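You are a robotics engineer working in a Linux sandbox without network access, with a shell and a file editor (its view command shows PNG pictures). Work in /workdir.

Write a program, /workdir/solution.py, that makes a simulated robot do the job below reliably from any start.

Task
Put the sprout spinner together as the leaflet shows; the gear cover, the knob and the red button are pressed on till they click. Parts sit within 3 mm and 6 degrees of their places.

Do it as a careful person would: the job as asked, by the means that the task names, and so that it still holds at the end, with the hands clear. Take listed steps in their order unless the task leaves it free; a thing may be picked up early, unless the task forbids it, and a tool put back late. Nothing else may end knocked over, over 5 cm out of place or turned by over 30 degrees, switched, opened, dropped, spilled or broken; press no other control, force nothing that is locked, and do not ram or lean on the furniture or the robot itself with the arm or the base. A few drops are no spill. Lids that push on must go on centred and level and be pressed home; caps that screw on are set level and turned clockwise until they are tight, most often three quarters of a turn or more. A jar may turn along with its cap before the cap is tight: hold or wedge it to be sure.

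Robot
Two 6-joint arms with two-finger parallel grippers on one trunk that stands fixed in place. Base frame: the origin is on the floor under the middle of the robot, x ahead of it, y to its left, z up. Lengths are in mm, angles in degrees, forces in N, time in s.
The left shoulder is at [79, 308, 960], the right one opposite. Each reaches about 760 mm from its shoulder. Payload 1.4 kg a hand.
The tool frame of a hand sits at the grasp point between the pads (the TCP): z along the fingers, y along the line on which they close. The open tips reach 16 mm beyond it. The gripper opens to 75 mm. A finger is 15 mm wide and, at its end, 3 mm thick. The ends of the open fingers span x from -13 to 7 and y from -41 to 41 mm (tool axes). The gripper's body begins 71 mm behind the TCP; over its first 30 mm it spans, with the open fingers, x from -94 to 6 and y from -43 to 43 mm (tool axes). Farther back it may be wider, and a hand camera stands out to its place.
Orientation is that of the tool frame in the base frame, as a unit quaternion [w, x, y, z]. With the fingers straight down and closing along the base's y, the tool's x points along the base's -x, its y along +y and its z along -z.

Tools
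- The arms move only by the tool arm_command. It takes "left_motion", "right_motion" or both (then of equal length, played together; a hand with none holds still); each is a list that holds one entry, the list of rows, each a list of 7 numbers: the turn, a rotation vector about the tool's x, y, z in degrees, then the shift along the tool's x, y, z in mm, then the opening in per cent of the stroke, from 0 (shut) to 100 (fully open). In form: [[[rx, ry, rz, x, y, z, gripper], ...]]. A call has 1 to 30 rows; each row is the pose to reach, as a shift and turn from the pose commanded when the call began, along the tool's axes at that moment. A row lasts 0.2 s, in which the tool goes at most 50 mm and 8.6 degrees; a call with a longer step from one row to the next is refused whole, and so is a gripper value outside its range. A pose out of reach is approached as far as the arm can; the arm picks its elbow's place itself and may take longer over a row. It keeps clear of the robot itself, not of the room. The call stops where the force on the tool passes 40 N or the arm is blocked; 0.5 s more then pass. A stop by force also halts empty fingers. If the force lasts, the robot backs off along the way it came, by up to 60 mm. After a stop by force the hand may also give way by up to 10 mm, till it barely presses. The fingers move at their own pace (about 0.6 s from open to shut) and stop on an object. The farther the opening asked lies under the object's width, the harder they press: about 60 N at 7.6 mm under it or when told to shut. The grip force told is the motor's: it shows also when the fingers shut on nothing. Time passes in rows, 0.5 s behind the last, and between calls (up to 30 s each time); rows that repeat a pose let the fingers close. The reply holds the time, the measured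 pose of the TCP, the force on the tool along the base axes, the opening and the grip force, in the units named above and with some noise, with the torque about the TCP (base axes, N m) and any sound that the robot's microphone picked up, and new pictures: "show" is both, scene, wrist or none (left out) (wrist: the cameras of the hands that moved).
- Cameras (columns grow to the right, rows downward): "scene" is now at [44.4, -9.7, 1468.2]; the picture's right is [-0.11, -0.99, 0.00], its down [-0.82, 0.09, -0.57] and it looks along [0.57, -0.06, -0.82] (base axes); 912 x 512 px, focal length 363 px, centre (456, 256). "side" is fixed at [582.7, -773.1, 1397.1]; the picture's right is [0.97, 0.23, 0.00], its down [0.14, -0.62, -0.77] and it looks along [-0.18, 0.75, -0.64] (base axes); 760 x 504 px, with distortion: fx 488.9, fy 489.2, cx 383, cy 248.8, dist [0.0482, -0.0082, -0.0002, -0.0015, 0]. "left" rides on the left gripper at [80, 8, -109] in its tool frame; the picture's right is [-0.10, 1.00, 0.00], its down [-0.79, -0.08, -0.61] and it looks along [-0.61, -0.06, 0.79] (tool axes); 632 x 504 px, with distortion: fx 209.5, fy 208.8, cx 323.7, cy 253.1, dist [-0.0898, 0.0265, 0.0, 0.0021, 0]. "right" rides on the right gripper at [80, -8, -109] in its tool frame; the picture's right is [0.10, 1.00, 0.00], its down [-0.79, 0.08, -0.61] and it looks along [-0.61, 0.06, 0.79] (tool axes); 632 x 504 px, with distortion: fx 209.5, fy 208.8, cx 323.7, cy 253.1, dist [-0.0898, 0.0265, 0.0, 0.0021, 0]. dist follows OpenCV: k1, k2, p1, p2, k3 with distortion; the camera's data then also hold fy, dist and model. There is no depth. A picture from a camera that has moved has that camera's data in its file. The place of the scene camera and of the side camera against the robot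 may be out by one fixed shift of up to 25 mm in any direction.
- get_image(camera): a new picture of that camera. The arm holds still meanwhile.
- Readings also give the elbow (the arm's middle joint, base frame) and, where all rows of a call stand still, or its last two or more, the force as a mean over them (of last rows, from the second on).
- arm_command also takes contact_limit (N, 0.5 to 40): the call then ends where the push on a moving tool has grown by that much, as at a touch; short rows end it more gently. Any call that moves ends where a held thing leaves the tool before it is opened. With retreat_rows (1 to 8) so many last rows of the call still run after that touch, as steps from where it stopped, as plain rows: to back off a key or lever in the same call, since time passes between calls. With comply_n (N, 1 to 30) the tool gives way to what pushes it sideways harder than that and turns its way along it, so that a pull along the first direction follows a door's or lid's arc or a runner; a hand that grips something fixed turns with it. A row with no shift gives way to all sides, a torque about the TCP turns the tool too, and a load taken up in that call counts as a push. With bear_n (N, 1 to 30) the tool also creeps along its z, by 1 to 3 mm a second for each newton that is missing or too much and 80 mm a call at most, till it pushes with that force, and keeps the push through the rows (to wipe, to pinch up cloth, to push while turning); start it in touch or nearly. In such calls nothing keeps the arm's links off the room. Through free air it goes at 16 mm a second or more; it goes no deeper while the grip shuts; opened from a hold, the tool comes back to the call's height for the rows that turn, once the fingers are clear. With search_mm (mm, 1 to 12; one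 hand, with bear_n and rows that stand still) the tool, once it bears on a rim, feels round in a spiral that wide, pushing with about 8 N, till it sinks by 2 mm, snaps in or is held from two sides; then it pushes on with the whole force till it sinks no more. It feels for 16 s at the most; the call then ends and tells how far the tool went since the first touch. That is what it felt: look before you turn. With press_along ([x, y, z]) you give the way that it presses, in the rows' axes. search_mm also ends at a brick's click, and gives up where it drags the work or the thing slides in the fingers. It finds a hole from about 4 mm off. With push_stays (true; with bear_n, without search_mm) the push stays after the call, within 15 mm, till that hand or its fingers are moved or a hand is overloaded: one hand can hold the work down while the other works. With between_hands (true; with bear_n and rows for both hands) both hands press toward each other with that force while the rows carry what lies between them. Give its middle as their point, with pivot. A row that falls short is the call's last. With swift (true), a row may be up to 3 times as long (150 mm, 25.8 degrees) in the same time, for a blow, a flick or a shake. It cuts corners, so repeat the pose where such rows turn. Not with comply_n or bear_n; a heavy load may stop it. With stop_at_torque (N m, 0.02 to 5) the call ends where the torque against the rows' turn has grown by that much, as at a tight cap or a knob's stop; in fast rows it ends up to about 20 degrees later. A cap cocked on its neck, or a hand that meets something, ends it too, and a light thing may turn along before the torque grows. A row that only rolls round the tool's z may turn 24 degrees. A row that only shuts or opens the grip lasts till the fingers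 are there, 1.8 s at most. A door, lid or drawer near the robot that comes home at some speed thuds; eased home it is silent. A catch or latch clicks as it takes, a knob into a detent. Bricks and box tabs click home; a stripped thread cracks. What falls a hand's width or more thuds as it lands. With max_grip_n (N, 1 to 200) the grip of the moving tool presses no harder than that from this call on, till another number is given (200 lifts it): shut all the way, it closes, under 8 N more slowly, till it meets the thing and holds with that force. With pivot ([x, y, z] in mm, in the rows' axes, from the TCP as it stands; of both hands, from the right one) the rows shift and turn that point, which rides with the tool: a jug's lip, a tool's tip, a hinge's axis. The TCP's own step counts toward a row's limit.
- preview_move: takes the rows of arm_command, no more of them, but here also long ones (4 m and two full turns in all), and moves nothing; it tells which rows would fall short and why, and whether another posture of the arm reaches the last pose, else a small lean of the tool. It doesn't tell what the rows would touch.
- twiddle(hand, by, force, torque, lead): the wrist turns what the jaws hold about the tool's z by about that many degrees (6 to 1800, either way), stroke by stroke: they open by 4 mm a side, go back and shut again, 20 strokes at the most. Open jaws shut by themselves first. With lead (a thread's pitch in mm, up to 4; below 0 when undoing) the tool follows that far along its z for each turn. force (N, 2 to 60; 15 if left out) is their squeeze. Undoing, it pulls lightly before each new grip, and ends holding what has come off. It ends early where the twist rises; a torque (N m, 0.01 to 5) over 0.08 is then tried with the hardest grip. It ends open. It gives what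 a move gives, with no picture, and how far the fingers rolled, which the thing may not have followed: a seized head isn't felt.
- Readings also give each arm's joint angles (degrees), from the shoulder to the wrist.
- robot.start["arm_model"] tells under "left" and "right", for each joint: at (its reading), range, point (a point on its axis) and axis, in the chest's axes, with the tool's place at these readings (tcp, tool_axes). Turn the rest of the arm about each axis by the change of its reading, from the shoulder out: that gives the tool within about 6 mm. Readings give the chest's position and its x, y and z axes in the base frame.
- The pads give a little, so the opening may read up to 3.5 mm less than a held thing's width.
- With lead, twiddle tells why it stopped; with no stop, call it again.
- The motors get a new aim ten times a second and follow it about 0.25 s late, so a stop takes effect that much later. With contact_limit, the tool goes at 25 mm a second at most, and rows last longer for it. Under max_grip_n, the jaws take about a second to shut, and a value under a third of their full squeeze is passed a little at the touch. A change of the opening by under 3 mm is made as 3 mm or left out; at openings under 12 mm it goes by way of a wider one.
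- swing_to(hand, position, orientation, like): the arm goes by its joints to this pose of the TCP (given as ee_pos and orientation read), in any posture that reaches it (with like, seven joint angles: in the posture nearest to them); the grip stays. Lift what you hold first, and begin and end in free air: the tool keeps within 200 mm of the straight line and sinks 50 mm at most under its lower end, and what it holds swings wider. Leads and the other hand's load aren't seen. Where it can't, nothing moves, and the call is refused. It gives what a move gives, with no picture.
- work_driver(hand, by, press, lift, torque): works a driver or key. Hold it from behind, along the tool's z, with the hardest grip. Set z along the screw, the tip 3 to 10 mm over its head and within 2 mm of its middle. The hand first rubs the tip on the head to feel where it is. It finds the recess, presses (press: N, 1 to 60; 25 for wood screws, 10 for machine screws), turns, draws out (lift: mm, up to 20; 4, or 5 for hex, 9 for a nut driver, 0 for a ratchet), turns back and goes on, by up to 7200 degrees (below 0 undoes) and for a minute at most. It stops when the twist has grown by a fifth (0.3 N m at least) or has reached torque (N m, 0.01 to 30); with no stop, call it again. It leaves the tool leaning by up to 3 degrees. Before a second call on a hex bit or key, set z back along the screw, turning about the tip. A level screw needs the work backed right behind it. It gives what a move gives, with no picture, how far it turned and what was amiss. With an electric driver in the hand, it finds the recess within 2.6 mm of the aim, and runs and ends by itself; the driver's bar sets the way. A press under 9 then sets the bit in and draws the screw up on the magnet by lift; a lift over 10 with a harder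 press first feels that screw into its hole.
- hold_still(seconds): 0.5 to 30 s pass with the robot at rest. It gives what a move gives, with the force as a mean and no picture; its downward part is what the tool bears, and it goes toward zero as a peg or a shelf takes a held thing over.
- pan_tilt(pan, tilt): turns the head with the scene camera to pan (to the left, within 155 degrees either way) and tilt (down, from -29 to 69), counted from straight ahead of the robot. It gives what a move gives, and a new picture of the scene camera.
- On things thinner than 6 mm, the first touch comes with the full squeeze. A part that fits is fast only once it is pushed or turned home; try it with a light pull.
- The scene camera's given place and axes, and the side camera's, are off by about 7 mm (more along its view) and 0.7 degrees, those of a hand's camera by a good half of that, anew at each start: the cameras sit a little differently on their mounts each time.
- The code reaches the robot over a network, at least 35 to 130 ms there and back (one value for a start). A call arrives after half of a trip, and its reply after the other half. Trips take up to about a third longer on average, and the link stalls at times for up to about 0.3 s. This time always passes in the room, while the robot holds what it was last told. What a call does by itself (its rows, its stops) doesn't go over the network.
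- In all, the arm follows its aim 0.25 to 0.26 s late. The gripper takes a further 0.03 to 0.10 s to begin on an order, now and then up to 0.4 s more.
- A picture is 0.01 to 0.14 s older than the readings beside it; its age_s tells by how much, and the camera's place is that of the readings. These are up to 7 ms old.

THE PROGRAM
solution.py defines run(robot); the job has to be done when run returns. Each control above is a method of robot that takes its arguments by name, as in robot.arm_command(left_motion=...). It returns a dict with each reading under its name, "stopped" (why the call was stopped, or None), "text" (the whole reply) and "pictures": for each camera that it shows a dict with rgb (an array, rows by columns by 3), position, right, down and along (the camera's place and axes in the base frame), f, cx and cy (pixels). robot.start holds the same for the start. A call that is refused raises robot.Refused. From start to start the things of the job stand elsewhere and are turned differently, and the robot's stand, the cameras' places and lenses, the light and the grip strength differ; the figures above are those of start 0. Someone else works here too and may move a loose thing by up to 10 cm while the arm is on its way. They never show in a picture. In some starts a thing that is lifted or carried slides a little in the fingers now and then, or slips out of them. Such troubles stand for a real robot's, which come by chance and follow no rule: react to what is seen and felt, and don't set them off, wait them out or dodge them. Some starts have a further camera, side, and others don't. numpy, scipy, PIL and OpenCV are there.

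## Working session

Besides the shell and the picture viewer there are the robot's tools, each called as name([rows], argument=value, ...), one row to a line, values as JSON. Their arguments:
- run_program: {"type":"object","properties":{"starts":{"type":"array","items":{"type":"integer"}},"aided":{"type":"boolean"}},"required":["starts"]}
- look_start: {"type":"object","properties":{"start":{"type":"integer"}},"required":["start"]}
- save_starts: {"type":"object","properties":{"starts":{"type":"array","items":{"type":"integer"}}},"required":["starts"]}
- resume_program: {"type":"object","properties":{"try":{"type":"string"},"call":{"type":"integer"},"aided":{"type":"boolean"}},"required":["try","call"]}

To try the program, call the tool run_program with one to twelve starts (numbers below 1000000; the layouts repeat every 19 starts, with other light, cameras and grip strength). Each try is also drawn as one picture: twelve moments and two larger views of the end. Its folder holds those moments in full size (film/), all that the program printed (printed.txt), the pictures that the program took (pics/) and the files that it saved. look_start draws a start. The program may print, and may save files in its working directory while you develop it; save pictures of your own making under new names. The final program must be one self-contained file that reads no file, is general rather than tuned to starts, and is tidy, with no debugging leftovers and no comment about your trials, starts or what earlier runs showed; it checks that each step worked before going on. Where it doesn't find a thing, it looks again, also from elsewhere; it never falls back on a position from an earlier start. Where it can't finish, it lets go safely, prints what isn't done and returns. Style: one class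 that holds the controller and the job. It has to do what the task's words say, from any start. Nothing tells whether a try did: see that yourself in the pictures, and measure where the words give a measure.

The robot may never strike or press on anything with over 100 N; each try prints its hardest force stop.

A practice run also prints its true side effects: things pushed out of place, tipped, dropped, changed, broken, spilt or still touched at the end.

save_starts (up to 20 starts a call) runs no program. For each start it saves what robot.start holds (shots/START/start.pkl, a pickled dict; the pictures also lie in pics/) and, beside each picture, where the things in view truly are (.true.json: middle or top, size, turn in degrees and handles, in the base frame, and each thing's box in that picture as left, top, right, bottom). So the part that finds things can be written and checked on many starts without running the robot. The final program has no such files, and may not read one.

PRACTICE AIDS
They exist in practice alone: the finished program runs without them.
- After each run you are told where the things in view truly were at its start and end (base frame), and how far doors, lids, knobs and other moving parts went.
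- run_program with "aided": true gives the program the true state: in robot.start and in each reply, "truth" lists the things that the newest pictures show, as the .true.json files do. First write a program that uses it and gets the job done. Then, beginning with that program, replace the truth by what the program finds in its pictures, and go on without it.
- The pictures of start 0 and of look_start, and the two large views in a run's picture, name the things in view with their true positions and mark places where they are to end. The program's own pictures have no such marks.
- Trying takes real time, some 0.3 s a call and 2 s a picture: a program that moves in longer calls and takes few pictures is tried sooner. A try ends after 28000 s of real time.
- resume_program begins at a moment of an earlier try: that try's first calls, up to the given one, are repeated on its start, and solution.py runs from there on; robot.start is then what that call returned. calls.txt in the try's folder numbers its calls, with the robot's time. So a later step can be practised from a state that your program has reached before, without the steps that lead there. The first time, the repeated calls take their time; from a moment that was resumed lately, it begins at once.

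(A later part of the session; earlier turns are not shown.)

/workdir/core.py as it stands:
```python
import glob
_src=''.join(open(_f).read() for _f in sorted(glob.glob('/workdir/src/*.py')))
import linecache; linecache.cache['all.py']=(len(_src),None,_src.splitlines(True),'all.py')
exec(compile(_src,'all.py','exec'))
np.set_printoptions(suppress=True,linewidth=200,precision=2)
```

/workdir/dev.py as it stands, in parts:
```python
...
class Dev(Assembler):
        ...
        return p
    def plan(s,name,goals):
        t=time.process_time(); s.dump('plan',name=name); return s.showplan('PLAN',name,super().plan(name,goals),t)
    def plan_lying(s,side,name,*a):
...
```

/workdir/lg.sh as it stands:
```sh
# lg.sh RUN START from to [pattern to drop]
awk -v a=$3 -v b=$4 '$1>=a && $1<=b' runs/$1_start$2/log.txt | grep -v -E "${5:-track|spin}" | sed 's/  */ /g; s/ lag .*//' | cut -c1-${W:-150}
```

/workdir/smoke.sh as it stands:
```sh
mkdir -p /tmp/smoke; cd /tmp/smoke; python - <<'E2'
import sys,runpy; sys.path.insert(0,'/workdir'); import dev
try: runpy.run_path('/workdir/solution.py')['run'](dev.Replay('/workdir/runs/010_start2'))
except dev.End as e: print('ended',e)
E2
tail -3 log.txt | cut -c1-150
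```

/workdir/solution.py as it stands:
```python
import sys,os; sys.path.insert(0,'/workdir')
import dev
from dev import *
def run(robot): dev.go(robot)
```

```bash
cd /workdir && sed -i 's/    def plan(s,name,goals):/    def plan(s,name,goals,**k):/; s/super().plan(name,goals),t)/super().plan(name,goals,**k),t)/' dev.py && bash smoke.sh
```

```text
ended 15 swing_to
 12    spin bowl [-90 -86 -82  86] [0.15 0.14 0.13 0.12] (530.8 -28.0 754.2 y-90.1 t0.4)
 12 IDENT bowl 0.64 (531.5 -27.7 753.3 y-89.6 t0.1) 2.1s
 12 IDENT crank 0.42 (338.1 -342.7 753.3 y-4.4 t0.0) 0.2s
```

run_program(starts=[38,20,22,23,25,46,28,31,13,16,36,37], aided=true)

```text
start 38: the program ran to its end; ended at 1234 s after 441 calls; force stops 0; side effects: gear cover on the floor; picture: runs/019_start38/film.png
truly, at the start (base frame, mm): spinner bowl middle [589.0, -30.0, 799.0], turned 6.0 degrees; spinner basket middle [644.0, 160.0, 783.0], turned -90.0 degrees; drive plate middle [564.0, 300.0, 765.0], turned -90.0 degrees; spinner lid middle [620.0, -340.0, 763.0], turned 81.0 degrees; small gear middle [445.0, -163.0, 766.0], turned 157.0 degrees; large gear middle [479.0, -242.0, 771.0], turned -70.0 degrees; spinner crank middle [451.0, -334.0, 767.0], turned 52.0 degrees; gear cover middle [451.0, 188.0, 763.0], turned 103.0 degrees; crank knob middle [471.0, -428.0, 769.0], turned -27.0 degrees; brake button middle [470.0, 308.0, 763.0], turned -70.0 degrees; door lever middle [289.0, 622.0, 1021.0], turned to -0.0 degrees (shut 0.0, open 40.0); door middle [0.0, 622.0, 999.0], turned to 0.0 degrees (shut 0.0, open 100.0); spinner board middle [574.0, -30.0, 755.0], turned -90.0 degrees
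truly, at the end (base frame, mm): spinner bowl middle [475.0, 3.0, 799.0], turned -25.0 degrees; spinner basket middle [475.0, 4.0, 790.0], turned -156.0 degrees; drive plate middle [475.0, 3.0, 820.0], turned 151.0 degrees; spinner lid middle [475.0, 2.0, 839.0], turned 155.0 degrees; small gear middle [475.0, 3.0, 833.0], turned 152.0 degrees; large gear middle [446.0, 16.0, 851.0], turned -22.0 degrees; spinner crank middle [451.0, -334.0, 767.0], turned 52.0 degrees; gear cover middle [502.0, 24.0, 7.0], turned -174.0 degrees; crank knob middle [471.0, -428.0, 769.0], turned -27.0 degrees; brake button middle [470.0, 308.0, 763.0], turned -70.0 degrees; door lever middle [289.0, 622.0, 1021.0], turned to -0.0 degrees (shut 0.0, open 40.0); spinner board middle [574.0, -30.0, 755.0], turned -90.0 degrees; checked napkin middle [620.0, -542.0, 761.0], its own corners [[627.0, -497.0, 741.0], [517.0, -520.0, 742.0], [645.0, -550.0, 780.0], [709.0, -596.0, 741.0]], 27% lying open; spinner leaflet middle [848.0, -37.0, 873.0], turned -89.0 degrees
truly, parts that move: door lever turns from 0 (shut) to 40 (open) degrees: -0 at the start, -0 to -0 on the way, -0 at the end; door turns from 0 (shut) to 100 (open) degrees: 0 at the start, 0 to 0 on the way, 0 at the end
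308 the left arm was stopped: stopped in row 13 (left hand): the arm was blocked; the commanded pose is now the measured one
328 the gear cover is no longer where it was
331 the gear cover is no longer where it was
334 the gear cover is no longer where it was
372 the left arm was stopped: stopped in row 12 (left hand): the arm was blocked; the commanded pose is now the measured one
391 the gear cover is no longer where it was
409 the gear cover is not to be seen
425 the gear cover is not to be seen
441 the gear cover is not to be seen
placed 5 calls 441

start 20: the program ran to its end; ended at 1281 s after 472 calls; force stops 0; side effects: none; picture: runs/019_start20/film.png
truly, at the start (base frame, mm): spinner bowl middle [574.0, -30.0, 799.0], turned -90.0 degrees; spinner basket middle [583.0, 173.0, 783.0], turned 1.0 degrees; drive plate middle [429.0, 355.0, 765.0], turned -107.0 degrees; spinner lid middle [579.0, -265.0, 763.0], turned -90.0 degrees; small gear middle [442.0, -35.0, 766.0], turned -40.0 degrees; large gear middle [400.0, -333.0, 771.0], turned -61.0 degrees; spinner crank middle [534.0, -413.0, 767.0], turned -67.0 degrees; gear cover middle [426.0, 113.0, 763.0], turned 47.0 degrees; crank knob middle [474.0, -407.0, 769.0], turned 152.0 degrees; brake button middle [532.0, 266.0, 763.0], turned 12.0 degrees; door lever middle [239.0, 622.0, 1021.0], turned to -0.0 degrees (shut 0.0, open 40.0); door middle [-50.0, 622.0, 999.0], turned to 0.0 degrees (shut 0.0, open 100.0); checked napkin middle [570.0, -542.0, 761.0], its own corners [[577.0, -497.0, 741.0], [467.0, -520.0, 742.0], [595.0, -550.0, 780.0], [659.0, -596.0, 741.0]], 27% lying open
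truly, at the end (base frame, mm): spinner bowl middle [429.0, -54.0, 799.0], turned -29.0 degrees; spinner basket middle [429.0, -54.0, 790.0], turned -18.0 degrees; drive plate middle [429.0, -54.0, 820.0], turned -176.0 degrees; spinner lid middle [429.0, -54.0, 839.0], turned -29.0 degrees; small gear middle [429.0, -54.0, 833.0], turned 176.0 degrees; large gear middle [458.0, -70.0, 851.0], turned -38.0 degrees; spinner crank middle [440.0, -56.0, 866.0], turned 141.0 degrees; gear cover middle [448.0, -65.0, 844.0], turned -29.0 degrees; crank knob middle [421.0, -41.0, 876.0], turned -92.0 degrees; brake button middle [388.0, -31.0, 844.0], turned 70.0 degrees; door lever middle [239.0, 622.0, 1021.0], turned to -0.0 degrees (shut 0.0, open 40.0); checked napkin middle [571.0, -541.0, 760.0], its own corners [[580.0, -497.0, 741.0], [467.0, -521.0, 742.0], [595.0, -549.0, 779.0], [659.0, -596.0, 741.0]], 27% lying open
truly, parts that move: door lever turns from 0 (shut) to 40 (open) degrees: -0 at the start, -0 to -0 on the way, -0 at the end; door turns from 0 (shut) to 100 (open) degrees: 0 at the start, 0 to 0 on the way, 0 at the end
245 the bowl is no longer where it was
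316 the fingers did not close on the crank
433 the button is not in the hand as it should be
placed 9 calls 472

start 22: the program ran to its end; ended at 1665 s after 605 calls; force stops 0; side effects: none; picture: runs/019_start22/film.png
truly, at the start (base frame, mm): spinner bowl middle [574.0, 20.0, 799.0], turned -90.0 degrees; spinner basket middle [594.0, 210.0, 783.0], turned -90.0 degrees; drive plate middle [531.0, 382.0, 765.0], turned -70.0 degrees; spinner lid middle [579.0, -215.0, 763.0], turned -90.0 degrees; small gear middle [441.0, 79.0, 766.0], turned -60.0 degrees; large gear middle [421.0, -431.0, 755.0], turned -74.0 degrees; spinner crank middle [417.0, -294.0, 767.0], turned 87.0 degrees; gear cover middle [421.0, -34.0, 763.0], turned -15.0 degrees; crank knob middle [434.0, -194.0, 769.0], turned 169.0 degrees; brake button middle [401.0, 389.0, 763.0], turned 8.0 degrees; spinner board middle [524.0, 20.0, 755.0], turned -90.0 degrees; checked napkin middle [570.0, -492.0, 761.0], its own corners [[577.0, -447.0, 741.0], [467.0, -470.0, 742.0], [595.0, -500.0, 780.0], [659.0, -546.0, 741.0]], 27% lying open
truly, at the end (base frame, mm): spinner bowl middle [443.0, -12.0, 799.0], turned -90.0 degrees; spinner basket middle [443.0, -12.0, 790.0], turned -164.0 degrees; drive plate middle [445.0, -13.0, 820.0], turned -178.0 degrees; spinner lid middle [475.0, 302.0, 768.0], turned 47.0 degrees; small gear middle [475.0, 302.0, 766.0], turned -35.0 degrees; large gear middle [497.0, 326.0, 778.0], turned 134.0 degrees; spinner crank middle [417.0, -294.0, 767.0], turned 87.0 degrees; gear cover middle [490.0, 319.0, 771.0], turned 48.0 degrees; crank knob middle [434.0, -194.0, 769.0], turned 169.0 degrees; brake button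 middle [419.0, 448.0, 747.0], turned -58.0 degrees; door lever middle [239.0, 672.0, 1021.0], turned to -0.0 degrees (shut 0.0, open 40.0); checked napkin middle [571.0, -499.0, 759.0], its own corners [[560.0, -441.0, 741.0], [466.0, -480.0, 742.0], [589.0, -498.0, 774.0], [659.0, -546.0, 741.0]], 26% lying open
truly, parts that move: door lever turns from 0 (shut) to 40 (open) degrees: -0 at the start, -0 to -0 on the way, -0 at the end
318 the left arm was stopped: stopped in row 11 (left hand): the arm was blocked; the commanded pose is now the measured one
388 the left arm was stopped: out of reach
404 the bowl is no longer where it was
450 the left arm was stopped: stopped in row 11 (left hand): the arm was blocked; the commanded pose is now the measured one
492 the bowl is no longer where it was
542 the bowl is no longer where it was
594 the bowl is no longer where it was
605 not done: the gear cover is not on its seat
605 not done: the crank is not on its seat
placed 5 calls 605

start 23: the program ran to its end; ended at 1260 s after 469 calls; force stops 0; side effects: none; picture: runs/019_start23/film.png
truly, at the start (base frame, mm): spinner bowl middle [598.0, -35.0, 799.0], turned -24.0 degrees; spinner basket middle [651.0, 200.0, 783.0], turned -82.0 degrees; drive plate middle [562.0, 367.0, 765.0], turned 3.0 degrees; spinner lid middle [629.0, -265.0, 763.0], turned -90.0 degrees; small gear middle [449.0, 38.0, 766.0], turned 133.0 degrees; large gear middle [454.0, -276.0, 771.0], turned -62.0 degrees; spinner crank middle [444.0, -429.0, 767.0], turned 175.0 degrees; gear cover middle [497.0, 137.0, 763.0], turned -164.0 degrees; crank knob middle [555.0, -396.0, 769.0], turned 20.0 degrees; brake button middle [498.0, 261.0, 763.0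], turned 8.0 degrees; door lever middle [289.0, 622.0, 1021.0], turned to -0.0 degrees (shut 0.0, open 40.0); door middle [0.0, 622.0, 999.0], turned to 0.0 degrees (shut 0.0, open 100.0); checked napkin middle [620.0, -542.0, 761.0], its own corners [[627.0, -497.0, 741.0], [517.0, -520.0, 742.0], [645.0, -550.0, 780.0], [709.0, -596.0, 741.0]], 27% lying open
truly, at the end (base frame, mm): spinner bowl middle [493.0, 2.0, 799.0], turned -16.0 degrees; spinner basket middle [493.0, 1.0, 790.0], turned 174.0 degrees; drive plate middle [493.0, 2.0, 820.0], turned -113.0 degrees; spinner lid middle [493.0, 2.0, 839.0], turned -16.0 degrees; small gear middle [493.0, 2.0, 833.0], turned -105.0 degrees; spinner crank middle [503.0, -2.0, 866.0], turned 167.0 degrees; gear cover middle [514.0, -4.0, 844.0], turned -15.0 degrees; crank knob middle [479.0, 4.0, 876.0], turned 144.0 degrees; brake button middle [448.0, 15.0, 844.0], turned 112.0 degrees; door lever middle [289.0, 622.0, 1021.0], turned to -0.0 degrees (shut 0.0, open 40.0)
truly, parts that move: door lever turns from 0 (shut) to 40 (open) degrees: -0 at the start, -0 to -0 on the way, -0 at the end; door turns from 0 (shut) to 100 (open) degrees: 0 at the start, 0 to 0 on the way, 0 at the end
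418 the button is not in the hand as it should be
435 the button is not in the hand as it should be
placed 9 calls 469

start 25: the program ran to its end; ended at 1230 s after 356 calls; force stops 1, the hardest at 43 N; side effects: none; picture: runs/019_start25/film.png
truly, at the start (base frame, mm): spinner bowl middle [574.0, -30.0, 799.0], turned -90.0 degrees; spinner basket middle [608.0, 153.0, 783.0], turned 95.0 degrees; drive plate middle [544.0, 394.0, 760.0], turned 56.0 degrees; spinner lid middle [579.0, -265.0, 763.0], turned -90.0 degrees; small gear middle [419.0, 98.0, 766.0], turned -156.0 degrees; large gear middle [439.0, -230.0, 771.0], turned -90.0 degrees; spinner crank middle [439.0, -321.0, 767.0], turned -90.0 degrees; gear cover middle [442.0, -75.0, 763.0], turned -6.0 degrees; crank knob middle [508.0, -417.0, 769.0], turned 138.0 degrees; brake button middle [654.0, 254.0, 763.0], turned 5.0 degrees; door lever middle [239.0, 622.0, 1021.0], turned to -0.0 degrees (shut 0.0, open 40.0); door middle [-50.0, 622.0, 999.0], turned to 0.0 degrees (shut 0.0, open 100.0); checked napkin middle [570.0, -542.0, 761.0], its own corners [[577.0, -497.0, 741.0], [467.0, -520.0, 742.0], [595.0, -550.0, 780.0], [659.0, -596.0, 741.0]], 27% lying open
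truly, at the end (base frame, mm): spinner bowl middle [445.0, -23.0, 799.0], turned -92.0 degrees; spinner basket middle [445.0, -23.0, 790.0], turned 6.0 degrees; drive plate middle [446.0, -23.0, 820.0], turned -1.0 degrees; spinner lid middle [445.0, -23.0, 839.0], turned -92.0 degrees; small gear middle [496.0, 75.0, 766.0], turned -151.0 degrees; large gear middle [439.0, -230.0, 771.0], turned -90.0 degrees; spinner crank middle [439.0, -321.0, 767.0], turned -90.0 degrees; gear cover middle [438.0, 212.0, 763.0], turned 45.0 degrees; crank knob middle [508.0, -417.0, 769.0], turned 138.0 degrees; brake button middle [654.0, 253.0, 763.0], turned 5.0 degrees; door lever middle [239.0, 622.0, 1021.0], turned to -0.0 degrees (shut 0.0, open 40.0); spinner board middle [524.0, -30.0, 755.0], turned -90.0 degrees; checked napkin middle [570.0, -542.0, 761.0], its own corners [[577.0, -497.0, 741.0], [467.0, -520.0, 742.0], [595.0, -550.0, 780.0], [659.0, -596.0, 741.0]], 27% lying open; spinner leaflet middle [789.0, -30.0, 873.0], turned -90.0 degrees
truly, parts that move: door lever turns from 0 (shut) to 40 (open) degrees: -0 at the start, -0 to -0 on the way, -0 at the end; door turns from 0 (shut) to 100 (open) degrees: 0 at the start, 0 to 0 on the way, 0 at the end
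168 the left arm was stopped: stopped in row 6 (left hand): the force on the tool passed its limit at 43 N (the readings are from after the stop); the commanded pose is now the measured one
176 the small gear is no longer where it was
205 the small gear is not to be seen
229 the small gear is not to be seen
255 the small gear is not to be seen
279 the small gear is not to be seen
307 the small gear is not to be seen
333 the small gear is not to be seen
356 the small gear is not to be seen
placed 3 calls 356

start 46: the program ran to its end; ended at 1760 s after 650 calls; force stops 0; side effects: none; picture: runs/019_start46/film.png
truly, at the start (base frame, mm): spinner bowl middle [624.0, 20.0, 799.0], turned -90.0 degrees; spinner basket middle [644.0, 210.0, 783.0], turned -90.0 degrees; drive plate middle [517.0, 399.0, 765.0], turned -132.0 degrees; spinner lid middle [627.0, -236.0, 763.0], turned 179.0 degrees; small gear middle [478.0, -51.0, 766.0], turned -109.0 degrees; large gear middle [446.0, -389.0, 767.0], turned 111.0 degrees; spinner crank middle [489.0, -271.0, 767.0], turned -90.0 degrees; gear cover middle [483.0, 120.0, 763.0], turned 110.0 degrees; crank knob middle [564.0, -342.0, 769.0], turned -113.0 degrees; brake button middle [678.0, 335.0, 763.0], turned -136.0 degrees; door lever middle [289.0, 672.0, 1021.0], turned to -0.0 degrees (shut 0.0, open 40.0); door middle [0.0, 672.0, 999.0], turned to 0.0 degrees (shut 0.0, open 100.0); spinner board middle [574.0, 20.0, 755.0], turned -90.0 degrees
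truly, at the end (base frame, mm): spinner bowl middle [489.0, -4.0, 799.0], turned -45.0 degrees; spinner basket middle [489.0, -5.0, 790.0], turned -178.0 degrees; drive plate middle [490.0, -5.0, 820.0], turned 137.0 degrees; spinner lid middle [490.0, -5.0, 839.0], turned -45.0 degrees; small gear middle [490.0, -5.0, 833.0], turned 137.0 degrees; large gear middle [513.0, -28.0, 851.0], turned -48.0 degrees; spinner crank middle [489.0, -271.0, 767.0], turned -90.0 degrees; gear cover middle [488.0, 212.0, 763.0], turned 123.0 degrees; crank knob middle [564.0, -342.0, 769.0], turned -113.0 degrees; brake button middle [678.0, 335.0, 763.0], turned -136.0 degrees; door lever middle [289.0, 672.0, 1021.0], turned to -0.0 degrees (shut 0.0, open 40.0); checked napkin middle [620.0, -492.0, 761.0], its own corners [[627.0, -447.0, 741.0], [517.0, -470.0, 742.0], [645.0, -500.0, 780.0], [709.0, -546.0, 741.0]], 27% lying open
truly, parts that move: door lever turns from 0 (shut) to 40 (open) degrees: -0 at the start, -0 to -0 on the way, -0 at the end; door turns from 0 (shut) to 100 (open) degrees: 0 at the start, 0 to 0 on the way, 0 at the end
385 the left arm was stopped: stopped in row 11 (left hand): the arm was blocked; the commanded pose is now the measured one
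427 the left arm was stopped: stopped in row 11 (left hand): the arm was blocked; the commanded pose is now the measured one
470 the left arm was stopped: stopped in row 14 (left hand): the arm was blocked; the commanded pose is now the measured one
518 the left arm was stopped: stopped in row 11 (left hand): the arm was blocked; the commanded pose is now the measured one
558 the left arm was stopped: stopped in row 10 (left hand): the arm was blocked; the commanded pose is now the measured one
605 the left arm was stopped: stopped in row 11 (left hand): the arm was blocked; the commanded pose is now the measured one
641 the left arm was stopped: stopped in row 13 (left hand): the arm was blocked; the commanded pose is now the measured one
650 not done: the gear cover is not on its seat
650 not done: the crank is not on its seat
placed 5 calls 650

start 28: the program ran to its end; ended at 1815 s after 673 calls; force stops 1, the hardest at 40 N; side effects: gear cover is still touched; picture: runs/019_start28/film.png
truly, at the start (base frame, mm): spinner bowl middle [574.0, -80.0, 799.0], turned -90.0 degrees; spinner basket middle [594.0, 110.0, 783.0], turned -90.0 degrees; drive plate middle [490.0, 312.0, 765.0], turned -25.0 degrees; spinner lid middle [579.0, -315.0, 763.0], turned -90.0 degrees; small gear middle [377.0, -238.0, 766.0], turned -143.0 degrees; large gear middle [455.0, -284.0, 771.0], turned 113.0 degrees; spinner crank middle [416.0, -440.0, 767.0], turned -163.0 degrees; gear cover middle [394.0, -19.0, 763.0], turned -95.0 degrees; crank knob middle [410.0, -511.0, 753.0], turned 149.0 degrees; brake button middle [605.0, 211.0, 763.0], turned -71.0 degrees; door lever middle [239.0, 572.0, 1021.0], turned to -0.0 degrees (shut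 0.0, open 40.0); spinner board middle [524.0, -80.0, 755.0], turned -90.0 degrees; door middle [-50.0, 572.0, 999.0], turned to 0.0 degrees (shut 0.0, open 100.0)
truly, at the end (base frame, mm): spinner bowl middle [445.0, 4.0, 799.0], turned -73.0 degrees; spinner basket middle [445.0, 3.0, 790.0], turned -169.0 degrees; drive plate middle [445.0, 4.0, 820.0], turned -163.0 degrees; spinner lid middle [445.0, 4.0, 839.0], turned -73.0 degrees; small gear middle [445.0, 4.0, 833.0], turned -163.0 degrees; large gear middle [454.0, -26.0, 851.0], turned 179.0 degrees; spinner crank middle [416.0, -440.0, 767.0], turned -163.0 degrees; gear cover middle [453.0, -15.0, 853.0], turned -75.0 degrees; crank knob middle [410.0, -511.0, 753.0], turned 149.0 degrees; brake button middle [605.0, 211.0, 763.0], turned -71.0 degrees; spinner board middle [524.0, -80.0, 755.0], turned -90.0 degrees; door lever middle [239.0, 572.0, 1021.0], turned to -0.0 degrees (shut 0.0, open 40.0); spinner leaflet middle [799.0, -71.0, 873.0], turned -89.0 degrees; sprouter leaflet middle [571.0, 19.0, 529.0], turned -90.0 degrees
truly, parts that move: door lever turns from 0 (shut) to 40 (open) degrees: -0 at the start, -0 to -0 on the way, -0 at the end; door turns from 0 (shut) to 100 (open) degrees: 0 at the start, 0 to 0 on the way, 0 at the end
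271 the right arm was stopped: stopped in row 12 (right hand): the arm was blocked; the commanded pose is now the measured one
321 the right arm was stopped: stopped in row 13 (right hand): the arm was blocked (hand on something outside); the commanded pose is now the measured one
367 the right arm was stopped: stopped in row 12 (right hand): the arm was blocked (hand on something outside); the commanded pose is now the measured one
414 the right arm was stopped: stopped in row 12 (right hand): the arm was blocked; the commanded pose is now the measured one
466 the right arm was stopped: stopped in row 7 (right hand): the force on the tool passed its limit at 40 N (the readings are from after the stop); the commanded pose is now the measured one
524 the right arm was stopped: stopped in row 12 (right hand): the arm was blocked (hand on something outside); the commanded pose is now the measured one
577 the right arm was stopped: stopped in row 12 (right hand): the arm was blocked; the commanded pose is now the measured one
627 the right arm was stopped: stopped in row 12 (right hand): the arm was blocked (hand on something outside); the commanded pose is now the measured one
673 the right arm was stopped: stopped in row 12 (right hand): the arm was blocked; the commanded pose is now the measured one
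placed 5 calls 673

start 31: the program ran to its end; ended at 1496 s after 560 calls; force stops 0; side effects: none; picture: runs/019_start31/film.png
truly, at the start (base frame, mm): spinner bowl middle [549.0, -76.0, 799.0], turned 19.0 degrees; spinner basket middle [594.0, 110.0, 783.0], turned -90.0 degrees; drive plate middle [474.0, 341.0, 761.0], turned 146.0 degrees; spinner lid middle [579.0, -315.0, 763.0], turned -90.0 degrees; small gear middle [391.0, -205.0, 766.0], turned 78.0 degrees; large gear middle [439.0, -280.0, 771.0], turned -90.0 degrees; spinner crank middle [528.0, -470.0, 767.0], turned 65.0 degrees; gear cover middle [406.0, 91.0, 763.0], turned -17.0 degrees; crank knob middle [447.0, -513.0, 753.0], turned 2.0 degrees; brake button middle [612.0, 205.0, 763.0], turned -121.0 degrees; door lever middle [239.0, 572.0, 1021.0], turned to -0.0 degrees (shut 0.0, open 40.0); spinner board middle [524.0, -80.0, 755.0], turned -90.0 degrees; door middle [-50.0, 572.0, 999.0], turned to 0.0 degrees (shut 0.0, open 100.0)
truly, at the end (base frame, mm): spinner bowl middle [445.0, -49.0, 799.0], turned -13.0 degrees; spinner basket middle [445.0, -49.0, 790.0], turned -151.0 degrees; drive plate middle [445.0, -49.0, 820.0], turned 76.0 degrees; spinner lid middle [445.0, -49.0, 839.0], turned -13.0 degrees; small gear middle [445.0, -49.0, 833.0], turned -17.0 degrees; large gear middle [476.0, -56.0, 851.0], turned 168.0 degrees; spinner crank middle [455.0, -52.0, 866.0], turned 168.0 degrees; gear cover middle [466.0, -54.0, 844.0], turned -12.0 degrees; crank knob middle [431.0, -48.0, 876.0], turned -27.0 degrees; brake button middle [399.0, -39.0, 844.0], turned -70.0 degrees; door lever middle [239.0, 572.0, 1021.0], turned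 to -0.0 degrees (shut 0.0, open 40.0)
truly, parts that move: door lever turns from 0 (shut) to 40 (open) degrees: -0 at the start, -0 to -0 on the way, -0 at the end; door turns from 0 (shut) to 100 (open) degrees: 0 at the start, 0 to 0 on the way, 0 at the end
286 the right arm was stopped: stopped in row 12 (right hand): the arm was blocked (hand on something outside); the commanded pose is now the measured one
338 the right arm was stopped: stopped in row 12 (right hand): the arm was blocked; the commanded pose is now the measured one
394 the right arm was stopped: stopped in row 12 (right hand): the arm was blocked (hand on something outside); the commanded pose is now the measured one
placed 9 calls 560

start 13: the program ran to its end; ended at 565 s after 188 calls; force stops 0; side effects: none; picture: runs/019_start13/film.png
truly, at the start (base frame, mm): spinner bowl middle [624.0, 20.0, 799.0], turned -90.0 degrees; spinner basket middle [644.0, 210.0, 783.0], turned -90.0 degrees; drive plate middle [531.0, 406.0, 765.0], turned -7.0 degrees; spinner lid middle [629.0, -215.0, 763.0], turned -90.0 degrees; small gear middle [439.0, -398.0, 750.0], turned -149.0 degrees; large gear middle [457.0, -185.0, 771.0], turned 19.0 degrees; spinner crank middle [472.0, -272.0, 767.0], turned 25.0 degrees; gear cover middle [478.0, -36.0, 763.0], turned -14.0 degrees; crank knob middle [531.0, -347.0, 769.0], turned 51.0 degrees; brake button middle [695.0, 308.0, 763.0], turned 82.0 degrees; door lever middle [289.0, 672.0, 1021.0], turned to -0.0 degrees (shut 0.0, open 40.0); door middle [0.0, 672.0, 999.0], turned to 0.0 degrees (shut 0.0, open 100.0)
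truly, at the end (base frame, mm): spinner bowl middle [501.0, 444.0, 811.0], turned -53.0 degrees; spinner basket middle [644.0, 210.0, 783.0], turned -90.0 degrees; drive plate middle [522.0, 468.0, 758.0], turned -13.0 degrees; spinner lid middle [629.0, -215.0, 763.0], turned -90.0 degrees; small gear middle [439.0, -398.0, 750.0], turned -149.0 degrees; large gear middle [457.0, -185.0, 771.0], turned 19.0 degrees; spinner crank middle [472.0, -272.0, 767.0], turned 25.0 degrees; gear cover middle [445.0, 231.0, 763.0], turned 74.0 degrees; crank knob middle [531.0, -347.0, 769.0], turned 51.0 degrees; brake button middle [695.0, 308.0, 763.0], turned 82.0 degrees; spinner board middle [574.0, 20.0, 755.0], turned -90.0 degrees; checked napkin middle [620.0, -492.0, 761.0], its own corners [[627.0, -447.0, 741.0], [517.0, -470.0, 742.0], [645.0, -500.0, 780.0], [709.0, -546.0, 741.0]], 27% lying open; door lever middle [289.0, 672.0, 1021.0], turned to -0.0 degrees (shut 0.0, open 40.0); spinner leaflet middle [844.0, 17.0, 873.0], turned -91.0 degrees
truly, parts that move: door lever turns from 0 (shut) to 40 (open) degrees: -0 at the start, -0 to -0 on the way, -0 at the end; door turns from 0 (shut) to 100 (open) degrees: 0 at the start, 0 to 0 on the way, 0 at the end
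62 the left arm was stopped: stopped in row 4 (left hand): the held thing left the tool; the commanded pose is now the measured one
109 the bowl is no longer where it was
122 the bowl is not to be seen
133 the bowl is not to be seen
144 the bowl is not to be seen
155 the bowl is not to be seen
166 the bowl is not to be seen
177 the bowl is not to be seen
188 the bowl is not to be seen
placed 0 calls 188

start 16: the program ran to its end; ended at 1245 s after 467 calls; force stops 0; side effects: none; picture: runs/019_start16/film.png
truly, at the start (base frame, mm): spinner bowl middle [524.0, -30.0, 799.0], turned -90.0 degrees; spinner basket middle [544.0, 160.0, 783.0], turned -90.0 degrees; drive plate middle [473.0, 376.0, 764.0], turned 138.0 degrees; spinner lid middle [527.0, -317.0, 763.0], turned 87.0 degrees; small gear middle [574.0, -169.0, 766.0], turned 81.0 degrees; large gear middle [377.0, -419.0, 771.0], turned -61.0 degrees; spinner crank middle [417.0, -325.0, 767.0], turned -96.0 degrees; gear cover middle [354.0, 48.0, 763.0], turned -151.0 degrees; crank knob middle [373.0, -286.0, 769.0], turned 82.0 degrees; brake button middle [450.0, 257.0, 763.0], turned 22.0 degrees; spinner board middle [474.0, -30.0, 755.0], turned -90.0 degrees; checked napkin middle [520.0, -542.0, 761.0], its own corners [[527.0, -497.0, 741.0], [417.0, -520.0, 742.0], [545.0, -550.0, 780.0], [609.0, -596.0, 741.0]], 27% lying open
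truly, at the end (base frame, mm): spinner bowl middle [396.0, -51.0, 799.0], turned -86.0 degrees; spinner basket middle [396.0, -52.0, 790.0], turned 133.0 degrees; drive plate middle [397.0, -52.0, 820.0], turned 3.0 degrees; spinner lid middle [396.0, -52.0, 839.0], turned -86.0 degrees; small gear middle [397.0, -52.0, 833.0], turned -178.0 degrees; large gear middle [398.0, -84.0, 851.0], turned -93.0 degrees; spinner crank middle [399.0, -62.0, 866.0], turned 88.0 degrees; gear cover middle [398.0, -74.0, 844.0], turned -86.0 degrees; crank knob middle [399.0, -38.0, 876.0], turned 175.0 degrees; brake button middle [393.0, -5.0, 844.0], turned 41.0 degrees; door lever middle [189.0, 622.0, 1021.0], turned to -0.0 degrees (shut 0.0, open 40.0); checked napkin middle [520.0, -542.0, 761.0], its own corners [[527.0, -497.0, 741.0], [417.0, -520.0, 742.0], [545.0, -550.0, 780.0], [609.0, -596.0, 741.0]], 27% lying open
truly, parts that move: door lever turns from 0 (shut) to 40 (open) degrees: -0 at the start, -0 to -0 on the way, -0 at the end
275 the left arm was stopped: stopped in row 11 (left hand): the arm was blocked; the commanded pose is now the measured one
310 the left arm was stopped: stopped in row 11 (left hand): the arm was blocked; the commanded pose is now the measured one
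placed 9 calls 467

start 36: the program ran to its end; ended at 856 s after 289 calls; force stops 0; side effects: spinner bowl on the floor; spinner basket on the floor; drive plate on the floor; spinner lid is still touched; picture: runs/019_start36/film.png
truly, at the start (base frame, mm): spinner bowl middle [624.0, 20.0, 799.0], turned -90.0 degrees; spinner basket middle [644.0, 210.0, 783.0], turned -90.0 degrees; drive plate middle [494.0, 429.0, 763.0], turned -178.0 degrees; spinner lid middle [629.0, -215.0, 763.0], turned -90.0 degrees; small gear middle [484.0, -78.0, 766.0], turned 155.0 degrees; large gear middle [484.0, -230.0, 771.0], turned 9.0 degrees; spinner crank middle [516.0, -411.0, 749.0], turned -11.0 degrees; gear cover middle [474.0, 128.0, 763.0], turned -145.0 degrees; crank knob middle [521.0, -314.0, 769.0], turned 9.0 degrees; brake button middle [658.0, 378.0, 763.0], turned -22.0 degrees; door lever middle [289.0, 672.0, 1021.0], turned to -0.0 degrees (shut 0.0, open 40.0); door middle [0.0, 672.0, 999.0], turned to 0.0 degrees (shut 0.0, open 100.0); checked napkin middle [620.0, -492.0, 761.0], its own corners [[627.0, -447.0, 741.0], [517.0, -470.0, 742.0], [645.0, -500.0, 780.0], [709.0, -546.0, 741.0]], 27% lying open
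truly, at the end (base frame, mm): spinner bowl middle [403.0, -53.0, 70.0], turned -37.0 degrees; spinner basket middle [439.0, -210.0, 27.0], turned -158.0 degrees; drive plate middle [267.0, -35.0, 29.0], turned 31.0 degrees; spinner lid middle [736.0, -200.0, 855.0], turned -48.0 degrees; small gear middle [463.0, -170.0, 766.0], turned 54.0 degrees; large gear middle [484.0, -230.0, 771.0], turned 9.0 degrees; spinner crank middle [516.0, -411.0, 749.0], turned -11.0 degrees; gear cover middle [476.0, 215.0, 763.0], turned 135.0 degrees; crank knob middle [521.0, -314.0, 769.0], turned 9.0 degrees; brake button middle [658.0, 378.0, 763.0], turned -22.0 degrees; spinner leaflet middle [848.0, -54.0, 873.0], turned -90.0 degrees; spinner board middle [574.0, 20.0, 755.0], turned -90.0 degrees; door lever middle [289.0, 672.0, 1021.0], turned to -0.0 degrees (shut 0.0, open 40.0); checked napkin middle [620.0, -492.0, 761.0], its own corners [[627.0, -447.0, 741.0], [517.0, -470.0, 742.0], [645.0, -500.0, 780.0], [709.0, -546.0, 741.0]], 27% lying open
truly, parts that move: door lever turns from 0 (shut) to 40 (open) degrees: -0 at the start, -0 to -0 on the way, -0 at the end; door turns from 0 (shut) to 100 (open) degrees: 0 at the start, 0 to 0 on the way, 0 at the end
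153 the bowl is no longer where it was
164 a place is out of sight
192 the bowl is no longer where it was
193 a place is out of sight
225 the bowl is no longer where it was
226 a place is out of sight
258 the bowl is no longer where it was
259 a place is out of sight
289 the bowl is no longer where it was
placed 2 calls 289

start 37: the program ran to its end; ended at 1756 s after 625 calls; force stops 0; side effects: gear cover is still touched; picture: runs/019_start37/film.png
truly, at the start (base frame, mm): spinner bowl middle [526.0, 49.0, 799.0], turned -90.0 degrees; spinner basket middle [545.0, 240.0, 783.0], turned -90.0 degrees; drive plate middle [447.0, 443.0, 765.0], turned 10.0 degrees; spinner lid middle [532.0, -186.0, 763.0], turned -90.0 degrees; small gear middle [329.0, 172.0, 766.0], turned -21.0 degrees; large gear middle [363.0, -192.0, 771.0], turned 179.0 degrees; spinner crank middle [502.0, -321.0, 767.0], turned 177.0 degrees; gear cover middle [379.0, 258.0, 763.0], turned 19.0 degrees; crank knob middle [389.0, -367.0, 751.0], turned -177.0 degrees; brake button middle [452.0, 336.0, 763.0], turned 97.0 degrees; door lever middle [189.0, 722.0, 1021.0], turned to -0.0 degrees (shut 0.0, open 40.0); spinner board middle [476.0, 49.0, 755.0], turned -90.0 degrees; checked napkin middle [520.0, -442.0, 761.0], its own corners [[527.0, -397.0, 741.0], [417.0, -420.0, 742.0], [545.0, -450.0, 780.0], [609.0, -496.0, 741.0]], 27% lying open
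truly, at the end (base frame, mm): spinner bowl middle [447.0, -10.0, 799.0], turned -43.0 degrees; spinner basket middle [447.0, -10.0, 790.0], turned -136.0 degrees; drive plate middle [447.0, -10.0, 820.0], turned 137.0 degrees; spinner lid middle [447.0, -10.0, 839.0], turned -43.0 degrees; small gear middle [447.0, -10.0, 833.0], turned -43.0 degrees; large gear middle [471.0, -32.0, 851.0], turned -141.0 degrees; spinner crank middle [502.0, -322.0, 767.0], turned 177.0 degrees; gear cover middle [464.0, -28.0, 860.0], turned 137.0 degrees; crank knob middle [389.0, -367.0, 751.0], turned -177.0 degrees; spinner board middle [476.0, 49.0, 755.0], turned -90.0 degrees; spinner leaflet middle [742.0, 93.0, 873.0], turned -90.0 degrees; checked napkin middle [520.0, -442.0, 761.0], its own corners [[527.0, -397.0, 741.0], [417.0, -420.0, 742.0], [545.0, -450.0, 780.0], [609.0, -496.0, 741.0]], 27% lying open
truly, parts that move: door lever turns from 0 (shut) to 40 (open) degrees: -0 at the start, -0 to -0 on the way, -0 at the end
286 the left arm was stopped: stopped in row 11 (left hand): the arm was blocked; the commanded pose is now the measured one
320 the left arm was stopped: stopped in row 11 (left hand): the arm was blocked; the commanded pose is now the measured one
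354 the left arm was stopped: stopped in row 11 (left hand): the arm was blocked; the commanded pose is now the measured one
400 the left arm was stopped: stopped in row 11 (left hand): the arm was blocked; the commanded pose is now the measured one
443 the left arm was stopped: stopped in row 11 (left hand): the arm was blocked; the commanded pose is now the measured one
488 the left arm was stopped: stopped in row 11 (left hand): the arm was blocked; the commanded pose is now the measured one
555 the left arm was stopped: stopped in row 11 (left hand): the arm was blocked; the commanded pose is now the measured one
588 the left arm was stopped: stopped in row 11 (left hand): the arm was blocked; the commanded pose is now the measured one
625 the left arm was stopped: stopped in row 11 (left hand): the arm was blocked; the commanded pose is now the measured one
placed 5 calls 625
```

```bash
cd /workdir
W=130 bash lg.sh 019 46 355 386 'track|spin|load|spot'
```

```text
356 settle 1 miss 0.45 dz -0.4
358 settle 1 miss 0.60 dz 0.2
359 glide -16.0 went -15.8 over 0.2 F [-1.5 0.4 0.9] 
359 descend left -0.6
360 grip 0 w 56.8 f 51.1
361 glide 19.7 went 13.9 over -7.1 F [ 0.4 1.1 -1.4] 
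362 glide 5.0 went 4.3 over -7.8 F [ 0.2 -0.1 -1.3] 
362 INSERT gear cover
366 settle 3 miss 0.27 dz -1.6
370 settle 3 miss 0.41 dz -0.9
373 settle 2 miss 0.23 dz 0.3
375 glide -8.1 went -3.6 over 4.5 F [-0.5 0.1 0.5] (1.9 -0.5 17.6 y-0.2 t0.6)
376 glide -4.5 went -1.8 over 7.2 F [ 0.2 -0.5 1.7] (3.2 -0.2 15.8 y-0.1 t1.0)
378 push 8 False (4.7 0.5 15.5 y-0.1 t1.1)
379 push 15 False (5.2 1.2 16.4 y0.0 t1.0)
381 !! None ['the left tool went since the first touch: [-0.4, 0.2, -1.2]']
381 feel 3 (12.7 1.5 14.1 y-1.8 t15.3) sd [1. 0.8 1.3 0.6 0.5 0.5] [1.13, -0.99, 8.04] 18s
383 push 15 False (10.5 -0.6 16.5 y-1.1 t15.3)
384 push 22 False (7.6 -0.8 16.1 y-1.1 t14.4)
385 !! stopped in row 11 (left hand): the arm was blocked; the commanded pose is now the measured one ['stopped in row 11 (left ha
385 >>> the left arm was stopped: stopped in row 11 (left hand): the arm was blocked; the commanded pose is now the measured one
385 LYING gear cover left cost 1.1 pitch 48/30 yaw -46/-10 w 58.0 to (490.8 222.0 754.7 y-10.3 t0.0) 0.1s
386 regain [0. 0. 0. 0. 0. 0.] [ 0.06 0.14 0.34 -0.44 -0.12 -0.05]
```

```bash
cd /workdir && for s in 38 20 22 23 46 28 31 16 37; do echo "== $s"; grep -E "spin gear cover" runs/019_start$s/log.txt | head -4 | sed 's/  */ /g; s/spin gear cover//' | cut -c1-70 | tr '\n' '|'; echo; done; grep -h "TRUE.*cover" runs/019_start*/log.txt | head -2
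```

```text
== 38
 8  [ 0 180] [0. 0.] (454.1 186.2 757.6 y-76.3 t1.8)|264  [ 0 180] [0. 0.] (451.2 188.7 755.1 y-76.6 t1.7)|285  [ 0 180] [0. 0.] (510.9 210.9 755.6 y90.5 t0.2)|327  [ 0 180] [0. 0.] (519.5 199.7 756.5 y144.7 t1.0)|
== 20
 8  [ 0 180] [0. 0.] (420.1 111.3 753.1 y-132.9 t1.5)|226  [ 0 180] [0. 0.] (419.6 109.0 757.4 y-132.6 t0.9)|256  [ 0 180] [0. 0.] (440.5 -297.9 757.4 y-0.0 t0.3)|
== 22
 12  [ 0 180] [0. 0.] (409.9 -34.6 760.7 y-14.8 t0.1)| 21  [ 0 180] [0. 0.] (410.4 -34.8 759.3 y165.1 t0.5)|278  [ 0 180] [0. 0.] (416.6 198.9 759.3 y105.2 t0.8)|292  [ 0 180] [0. 0.] (415.1 200.7 760.0 y-104.3 t0.8)|
== 23
 8  [ 0 180] [0. 0.] (484.7 129.7 761.8 y16.4 t13.3)| 42  [ 0 180] [0. 0.] (486.0 133.0 760.4 y-164.7 t0.4)|282  [ 0 180] [0. 0.] (510.2 146.2 758.8 y-162.2 t1.3)|298  [ 0 180] [0. 0.] (455.7 170.6 758.3 y-104.2 t0.2)|
== 46
 8  [ 0 180] [0. 0.] (487.6 119.5 761.4 y111.7 t9.5)| 17  [ 0 180] [0. 0.] (485.1 116.1 753.5 y109.9 t0.3)|271  [ 0 180] [0. 0.] (460.1 209.3 754.4 y105.5 t0.2)|291  [ 0 180] [0. 0.] (469.2 221.1 754.4 y90.4 t0.2)|
== 28
 8  [ 0 180] [0. 0.] (409.0 -21.0 760.8 y-91.0 t10.9)| 17  [ 0 180] [0. 0.] (401.3 -21.7 758.0 y84.8 t0.4)|239  [ 0 180] [0. 0.] (423.0 169.6 755.9 y-164.9 t0.5)|283  [ 0 180] [0. 0.] (483.7 -320.7 755.9 y41.9 t0.5)|
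== 31
 8  [ 0 180] [0. 0.] (399.5 96.5 758.5 y163.8 t0.5)|216  [ 0 180] [0. 0.] (403.4 93.3 758.5 y163.2 t1.0)|243  [ 0 180] [0. 0.] (498.9 -304.4 758.3 y-89.9 t0.7)|296  [ 0 180] [0. 0.] (460.8 -342.1 758.9 y38.5 t0.5)|
== 16
 8  [ 0 180] [0. 0.] (363.6 45.6 761.3 y-152.4 t14.3)| 18  [ 0 180] [0. 0.] (362.0 45.7 753.7 y-151.8 t0.6)|233  [ 0 180] [0. 0.] (419.1 102.9 754.3 y107.2 t0.7)|249  [ 0 180] [0. 0.] (384.5 159.8 754.0 y29.7 t0.9)|
== 37
 8  [ 0 180] [0. 0.] (369.6 253.4 760.3 y18.4 t5.7)|233  [ 0 180] [0. 0.] (439.9 188.3 757.9 y-165.4 t0.4)|256  [ 0 180] [0. 0.] (440.4 200.9 757.9 y-89.8 t0.5)|295  [ 0 180] [0. 0.] (452.3 203.8 758.3 y31.1 t0.6)|
```

```bash
cd /workdir && python pv.py 019 46 gear_cover 354 357 374 377 size=300 m=1.4 with=large_gear
```

```text
(no output)
```

View /workdir/v/a.png

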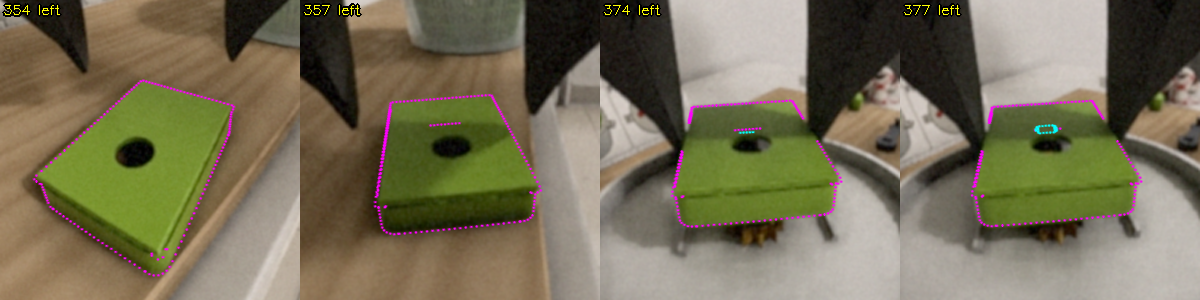

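```bash
cd /workdir; for s in 38 20 22 23 46 28 31 16 37; do echo "== $s"; awk '/INSERT gear cover/{f=1;n++} /FIT/{f=0} f&&n<=3' runs/019_start$s/log.txt | grep -E "INSERT|push (8|15) " | sed 's/  */ /g; s/INSERT gear cover/\n/; s/ push//; s/False//' | awk '{printf "%s ", $0} END{print ""}' | sed 's/ y[-0-9.]*//g' | cut -c1-330; done
```

```text
== 38
292   301 8  (-4.8 -0.2 16.1 t1.3) 302 15  (-4.9 -0.0 16.1 t1.4) 306 15  (-8.8 0.6 16.0 t9.9) 349   366 8  (-6.3 0.9 18.3 t2.1) 367 15  (-6.5 0.4 17.5 t2.2) 371 15  (-19.8 2.7 17.8 t21.2) 
== 20
237   263   286 8  (0.8 0.3 -1.2 t1.3) 287 15  (0.6 0.1 -1.5 t1.1) 291 15 True (1.2 0.1 -2.6 t2.7) 
== 22
299   311 8  (2.9 3.0 17.0 t1.3) 312 15  (2.5 3.4 16.3 t1.4) 316 15  (3.8 2.8 15.3 t8.5) 354   374 8  (0.8 -0.7 0.1 t0.3) 375 15  (2.1 -1.0 0.3 t0.4) 381 15  (3.3 0.4 -1.3 t3.5) 403   
== 23
311   325 8  (2.8 0.0 -0.5 t0.7) 326 15  (2.7 -0.2 -0.6 t0.7) 330 15 True (3.7 -0.1 -1.7 t2.8) 
== 46
362   378 8  (4.7 0.5 15.5 t1.1) 379 15  (5.2 1.2 16.4 t1.0) 383 15  (10.5 -0.6 16.5 t15.3) 408   420 8  (5.7 1.1 16.3 t1.5) 421 15  (6.3 2.9 16.0 t1.8) 425 15  (8.1 -0.1 15.9 t12.6) 447   464 8  (3.7 1.5 15.4 t1.0) 465 15  (3.7 0.8 16.2 t0.7) 469 15  (6.8 0.0 15.6 t11.8) 
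== 28
253   264 8  (-2.4 1.6 17.0 t1.7) 265 15  (-2.4 1.7 16.8 t1.8) 269 15  (-4.0 2.8 16.3 t7.6) 293   314 8  (-1.0 1.3 4.6 t2.0) 315 15  (-0.9 1.5 4.8 t2.4) 319 15  (-2.3 2.7 6.0 t7.7) 345   360 8  (-1.7 0.7 4.5 t1.6) 361 15  (-2.2 0.6 4.5 t1.7) 365 15  (-1.8 2.5 5.6 t8.0) 
== 31
252   279 8  (2.0 1.3 5.8 t1.0) 280 15  (1.9 1.3 5.6 t0.8) 284 15  (3.5 0.9 0.6 t6.2) 304   331 8  (2.0 1.6 6.1 t0.8) 332 15  (2.7 1.6 6.0 t1.0) 336 15  (3.7 3.1 6.0 t9.7) 359   385 8  (2.0 -0.1 5.4 t0.4) 386 15  (2.6 0.4 3.8 t0.6) 392 15  (4.1 -0.6 -2.2 t4.9) 
== 16
257   268 8  (1.7 1.4 16.1 t0.9) 269 15  (2.2 2.0 16.5 t0.7) 273 15  (4.0 1.3 15.8 t9.4) 294   303 8  (3.3 2.2 16.2 t1.6) 304 15  (3.9 2.1 16.2 t1.6) 308 15  (8.0 2.0 15.3 t10.6) 342   358 8  (2.4 0.6 0.1 t1.4) 359 15 True (2.8 -0.2 -1.4 t1.5) 
== 37
264   279 8  (1.4 0.4 15.5 t0.7) 280 15  (1.5 0.5 15.6 t0.6) 284 15  (3.8 0.0 14.0 t10.0) 301   313 8  (2.1 0.1 15.7 t1.1) 314 15  (2.2 -0.1 15.4 t1.4) 318 15  (3.2 -0.0 13.8 t10.8) 337   347 8  (2.0 -0.4 15.6 t1.0) 348 15  (2.1 -0.7 15.7 t1.2) 352 15  (4.3 0.7 14.8 t10.6) 
```

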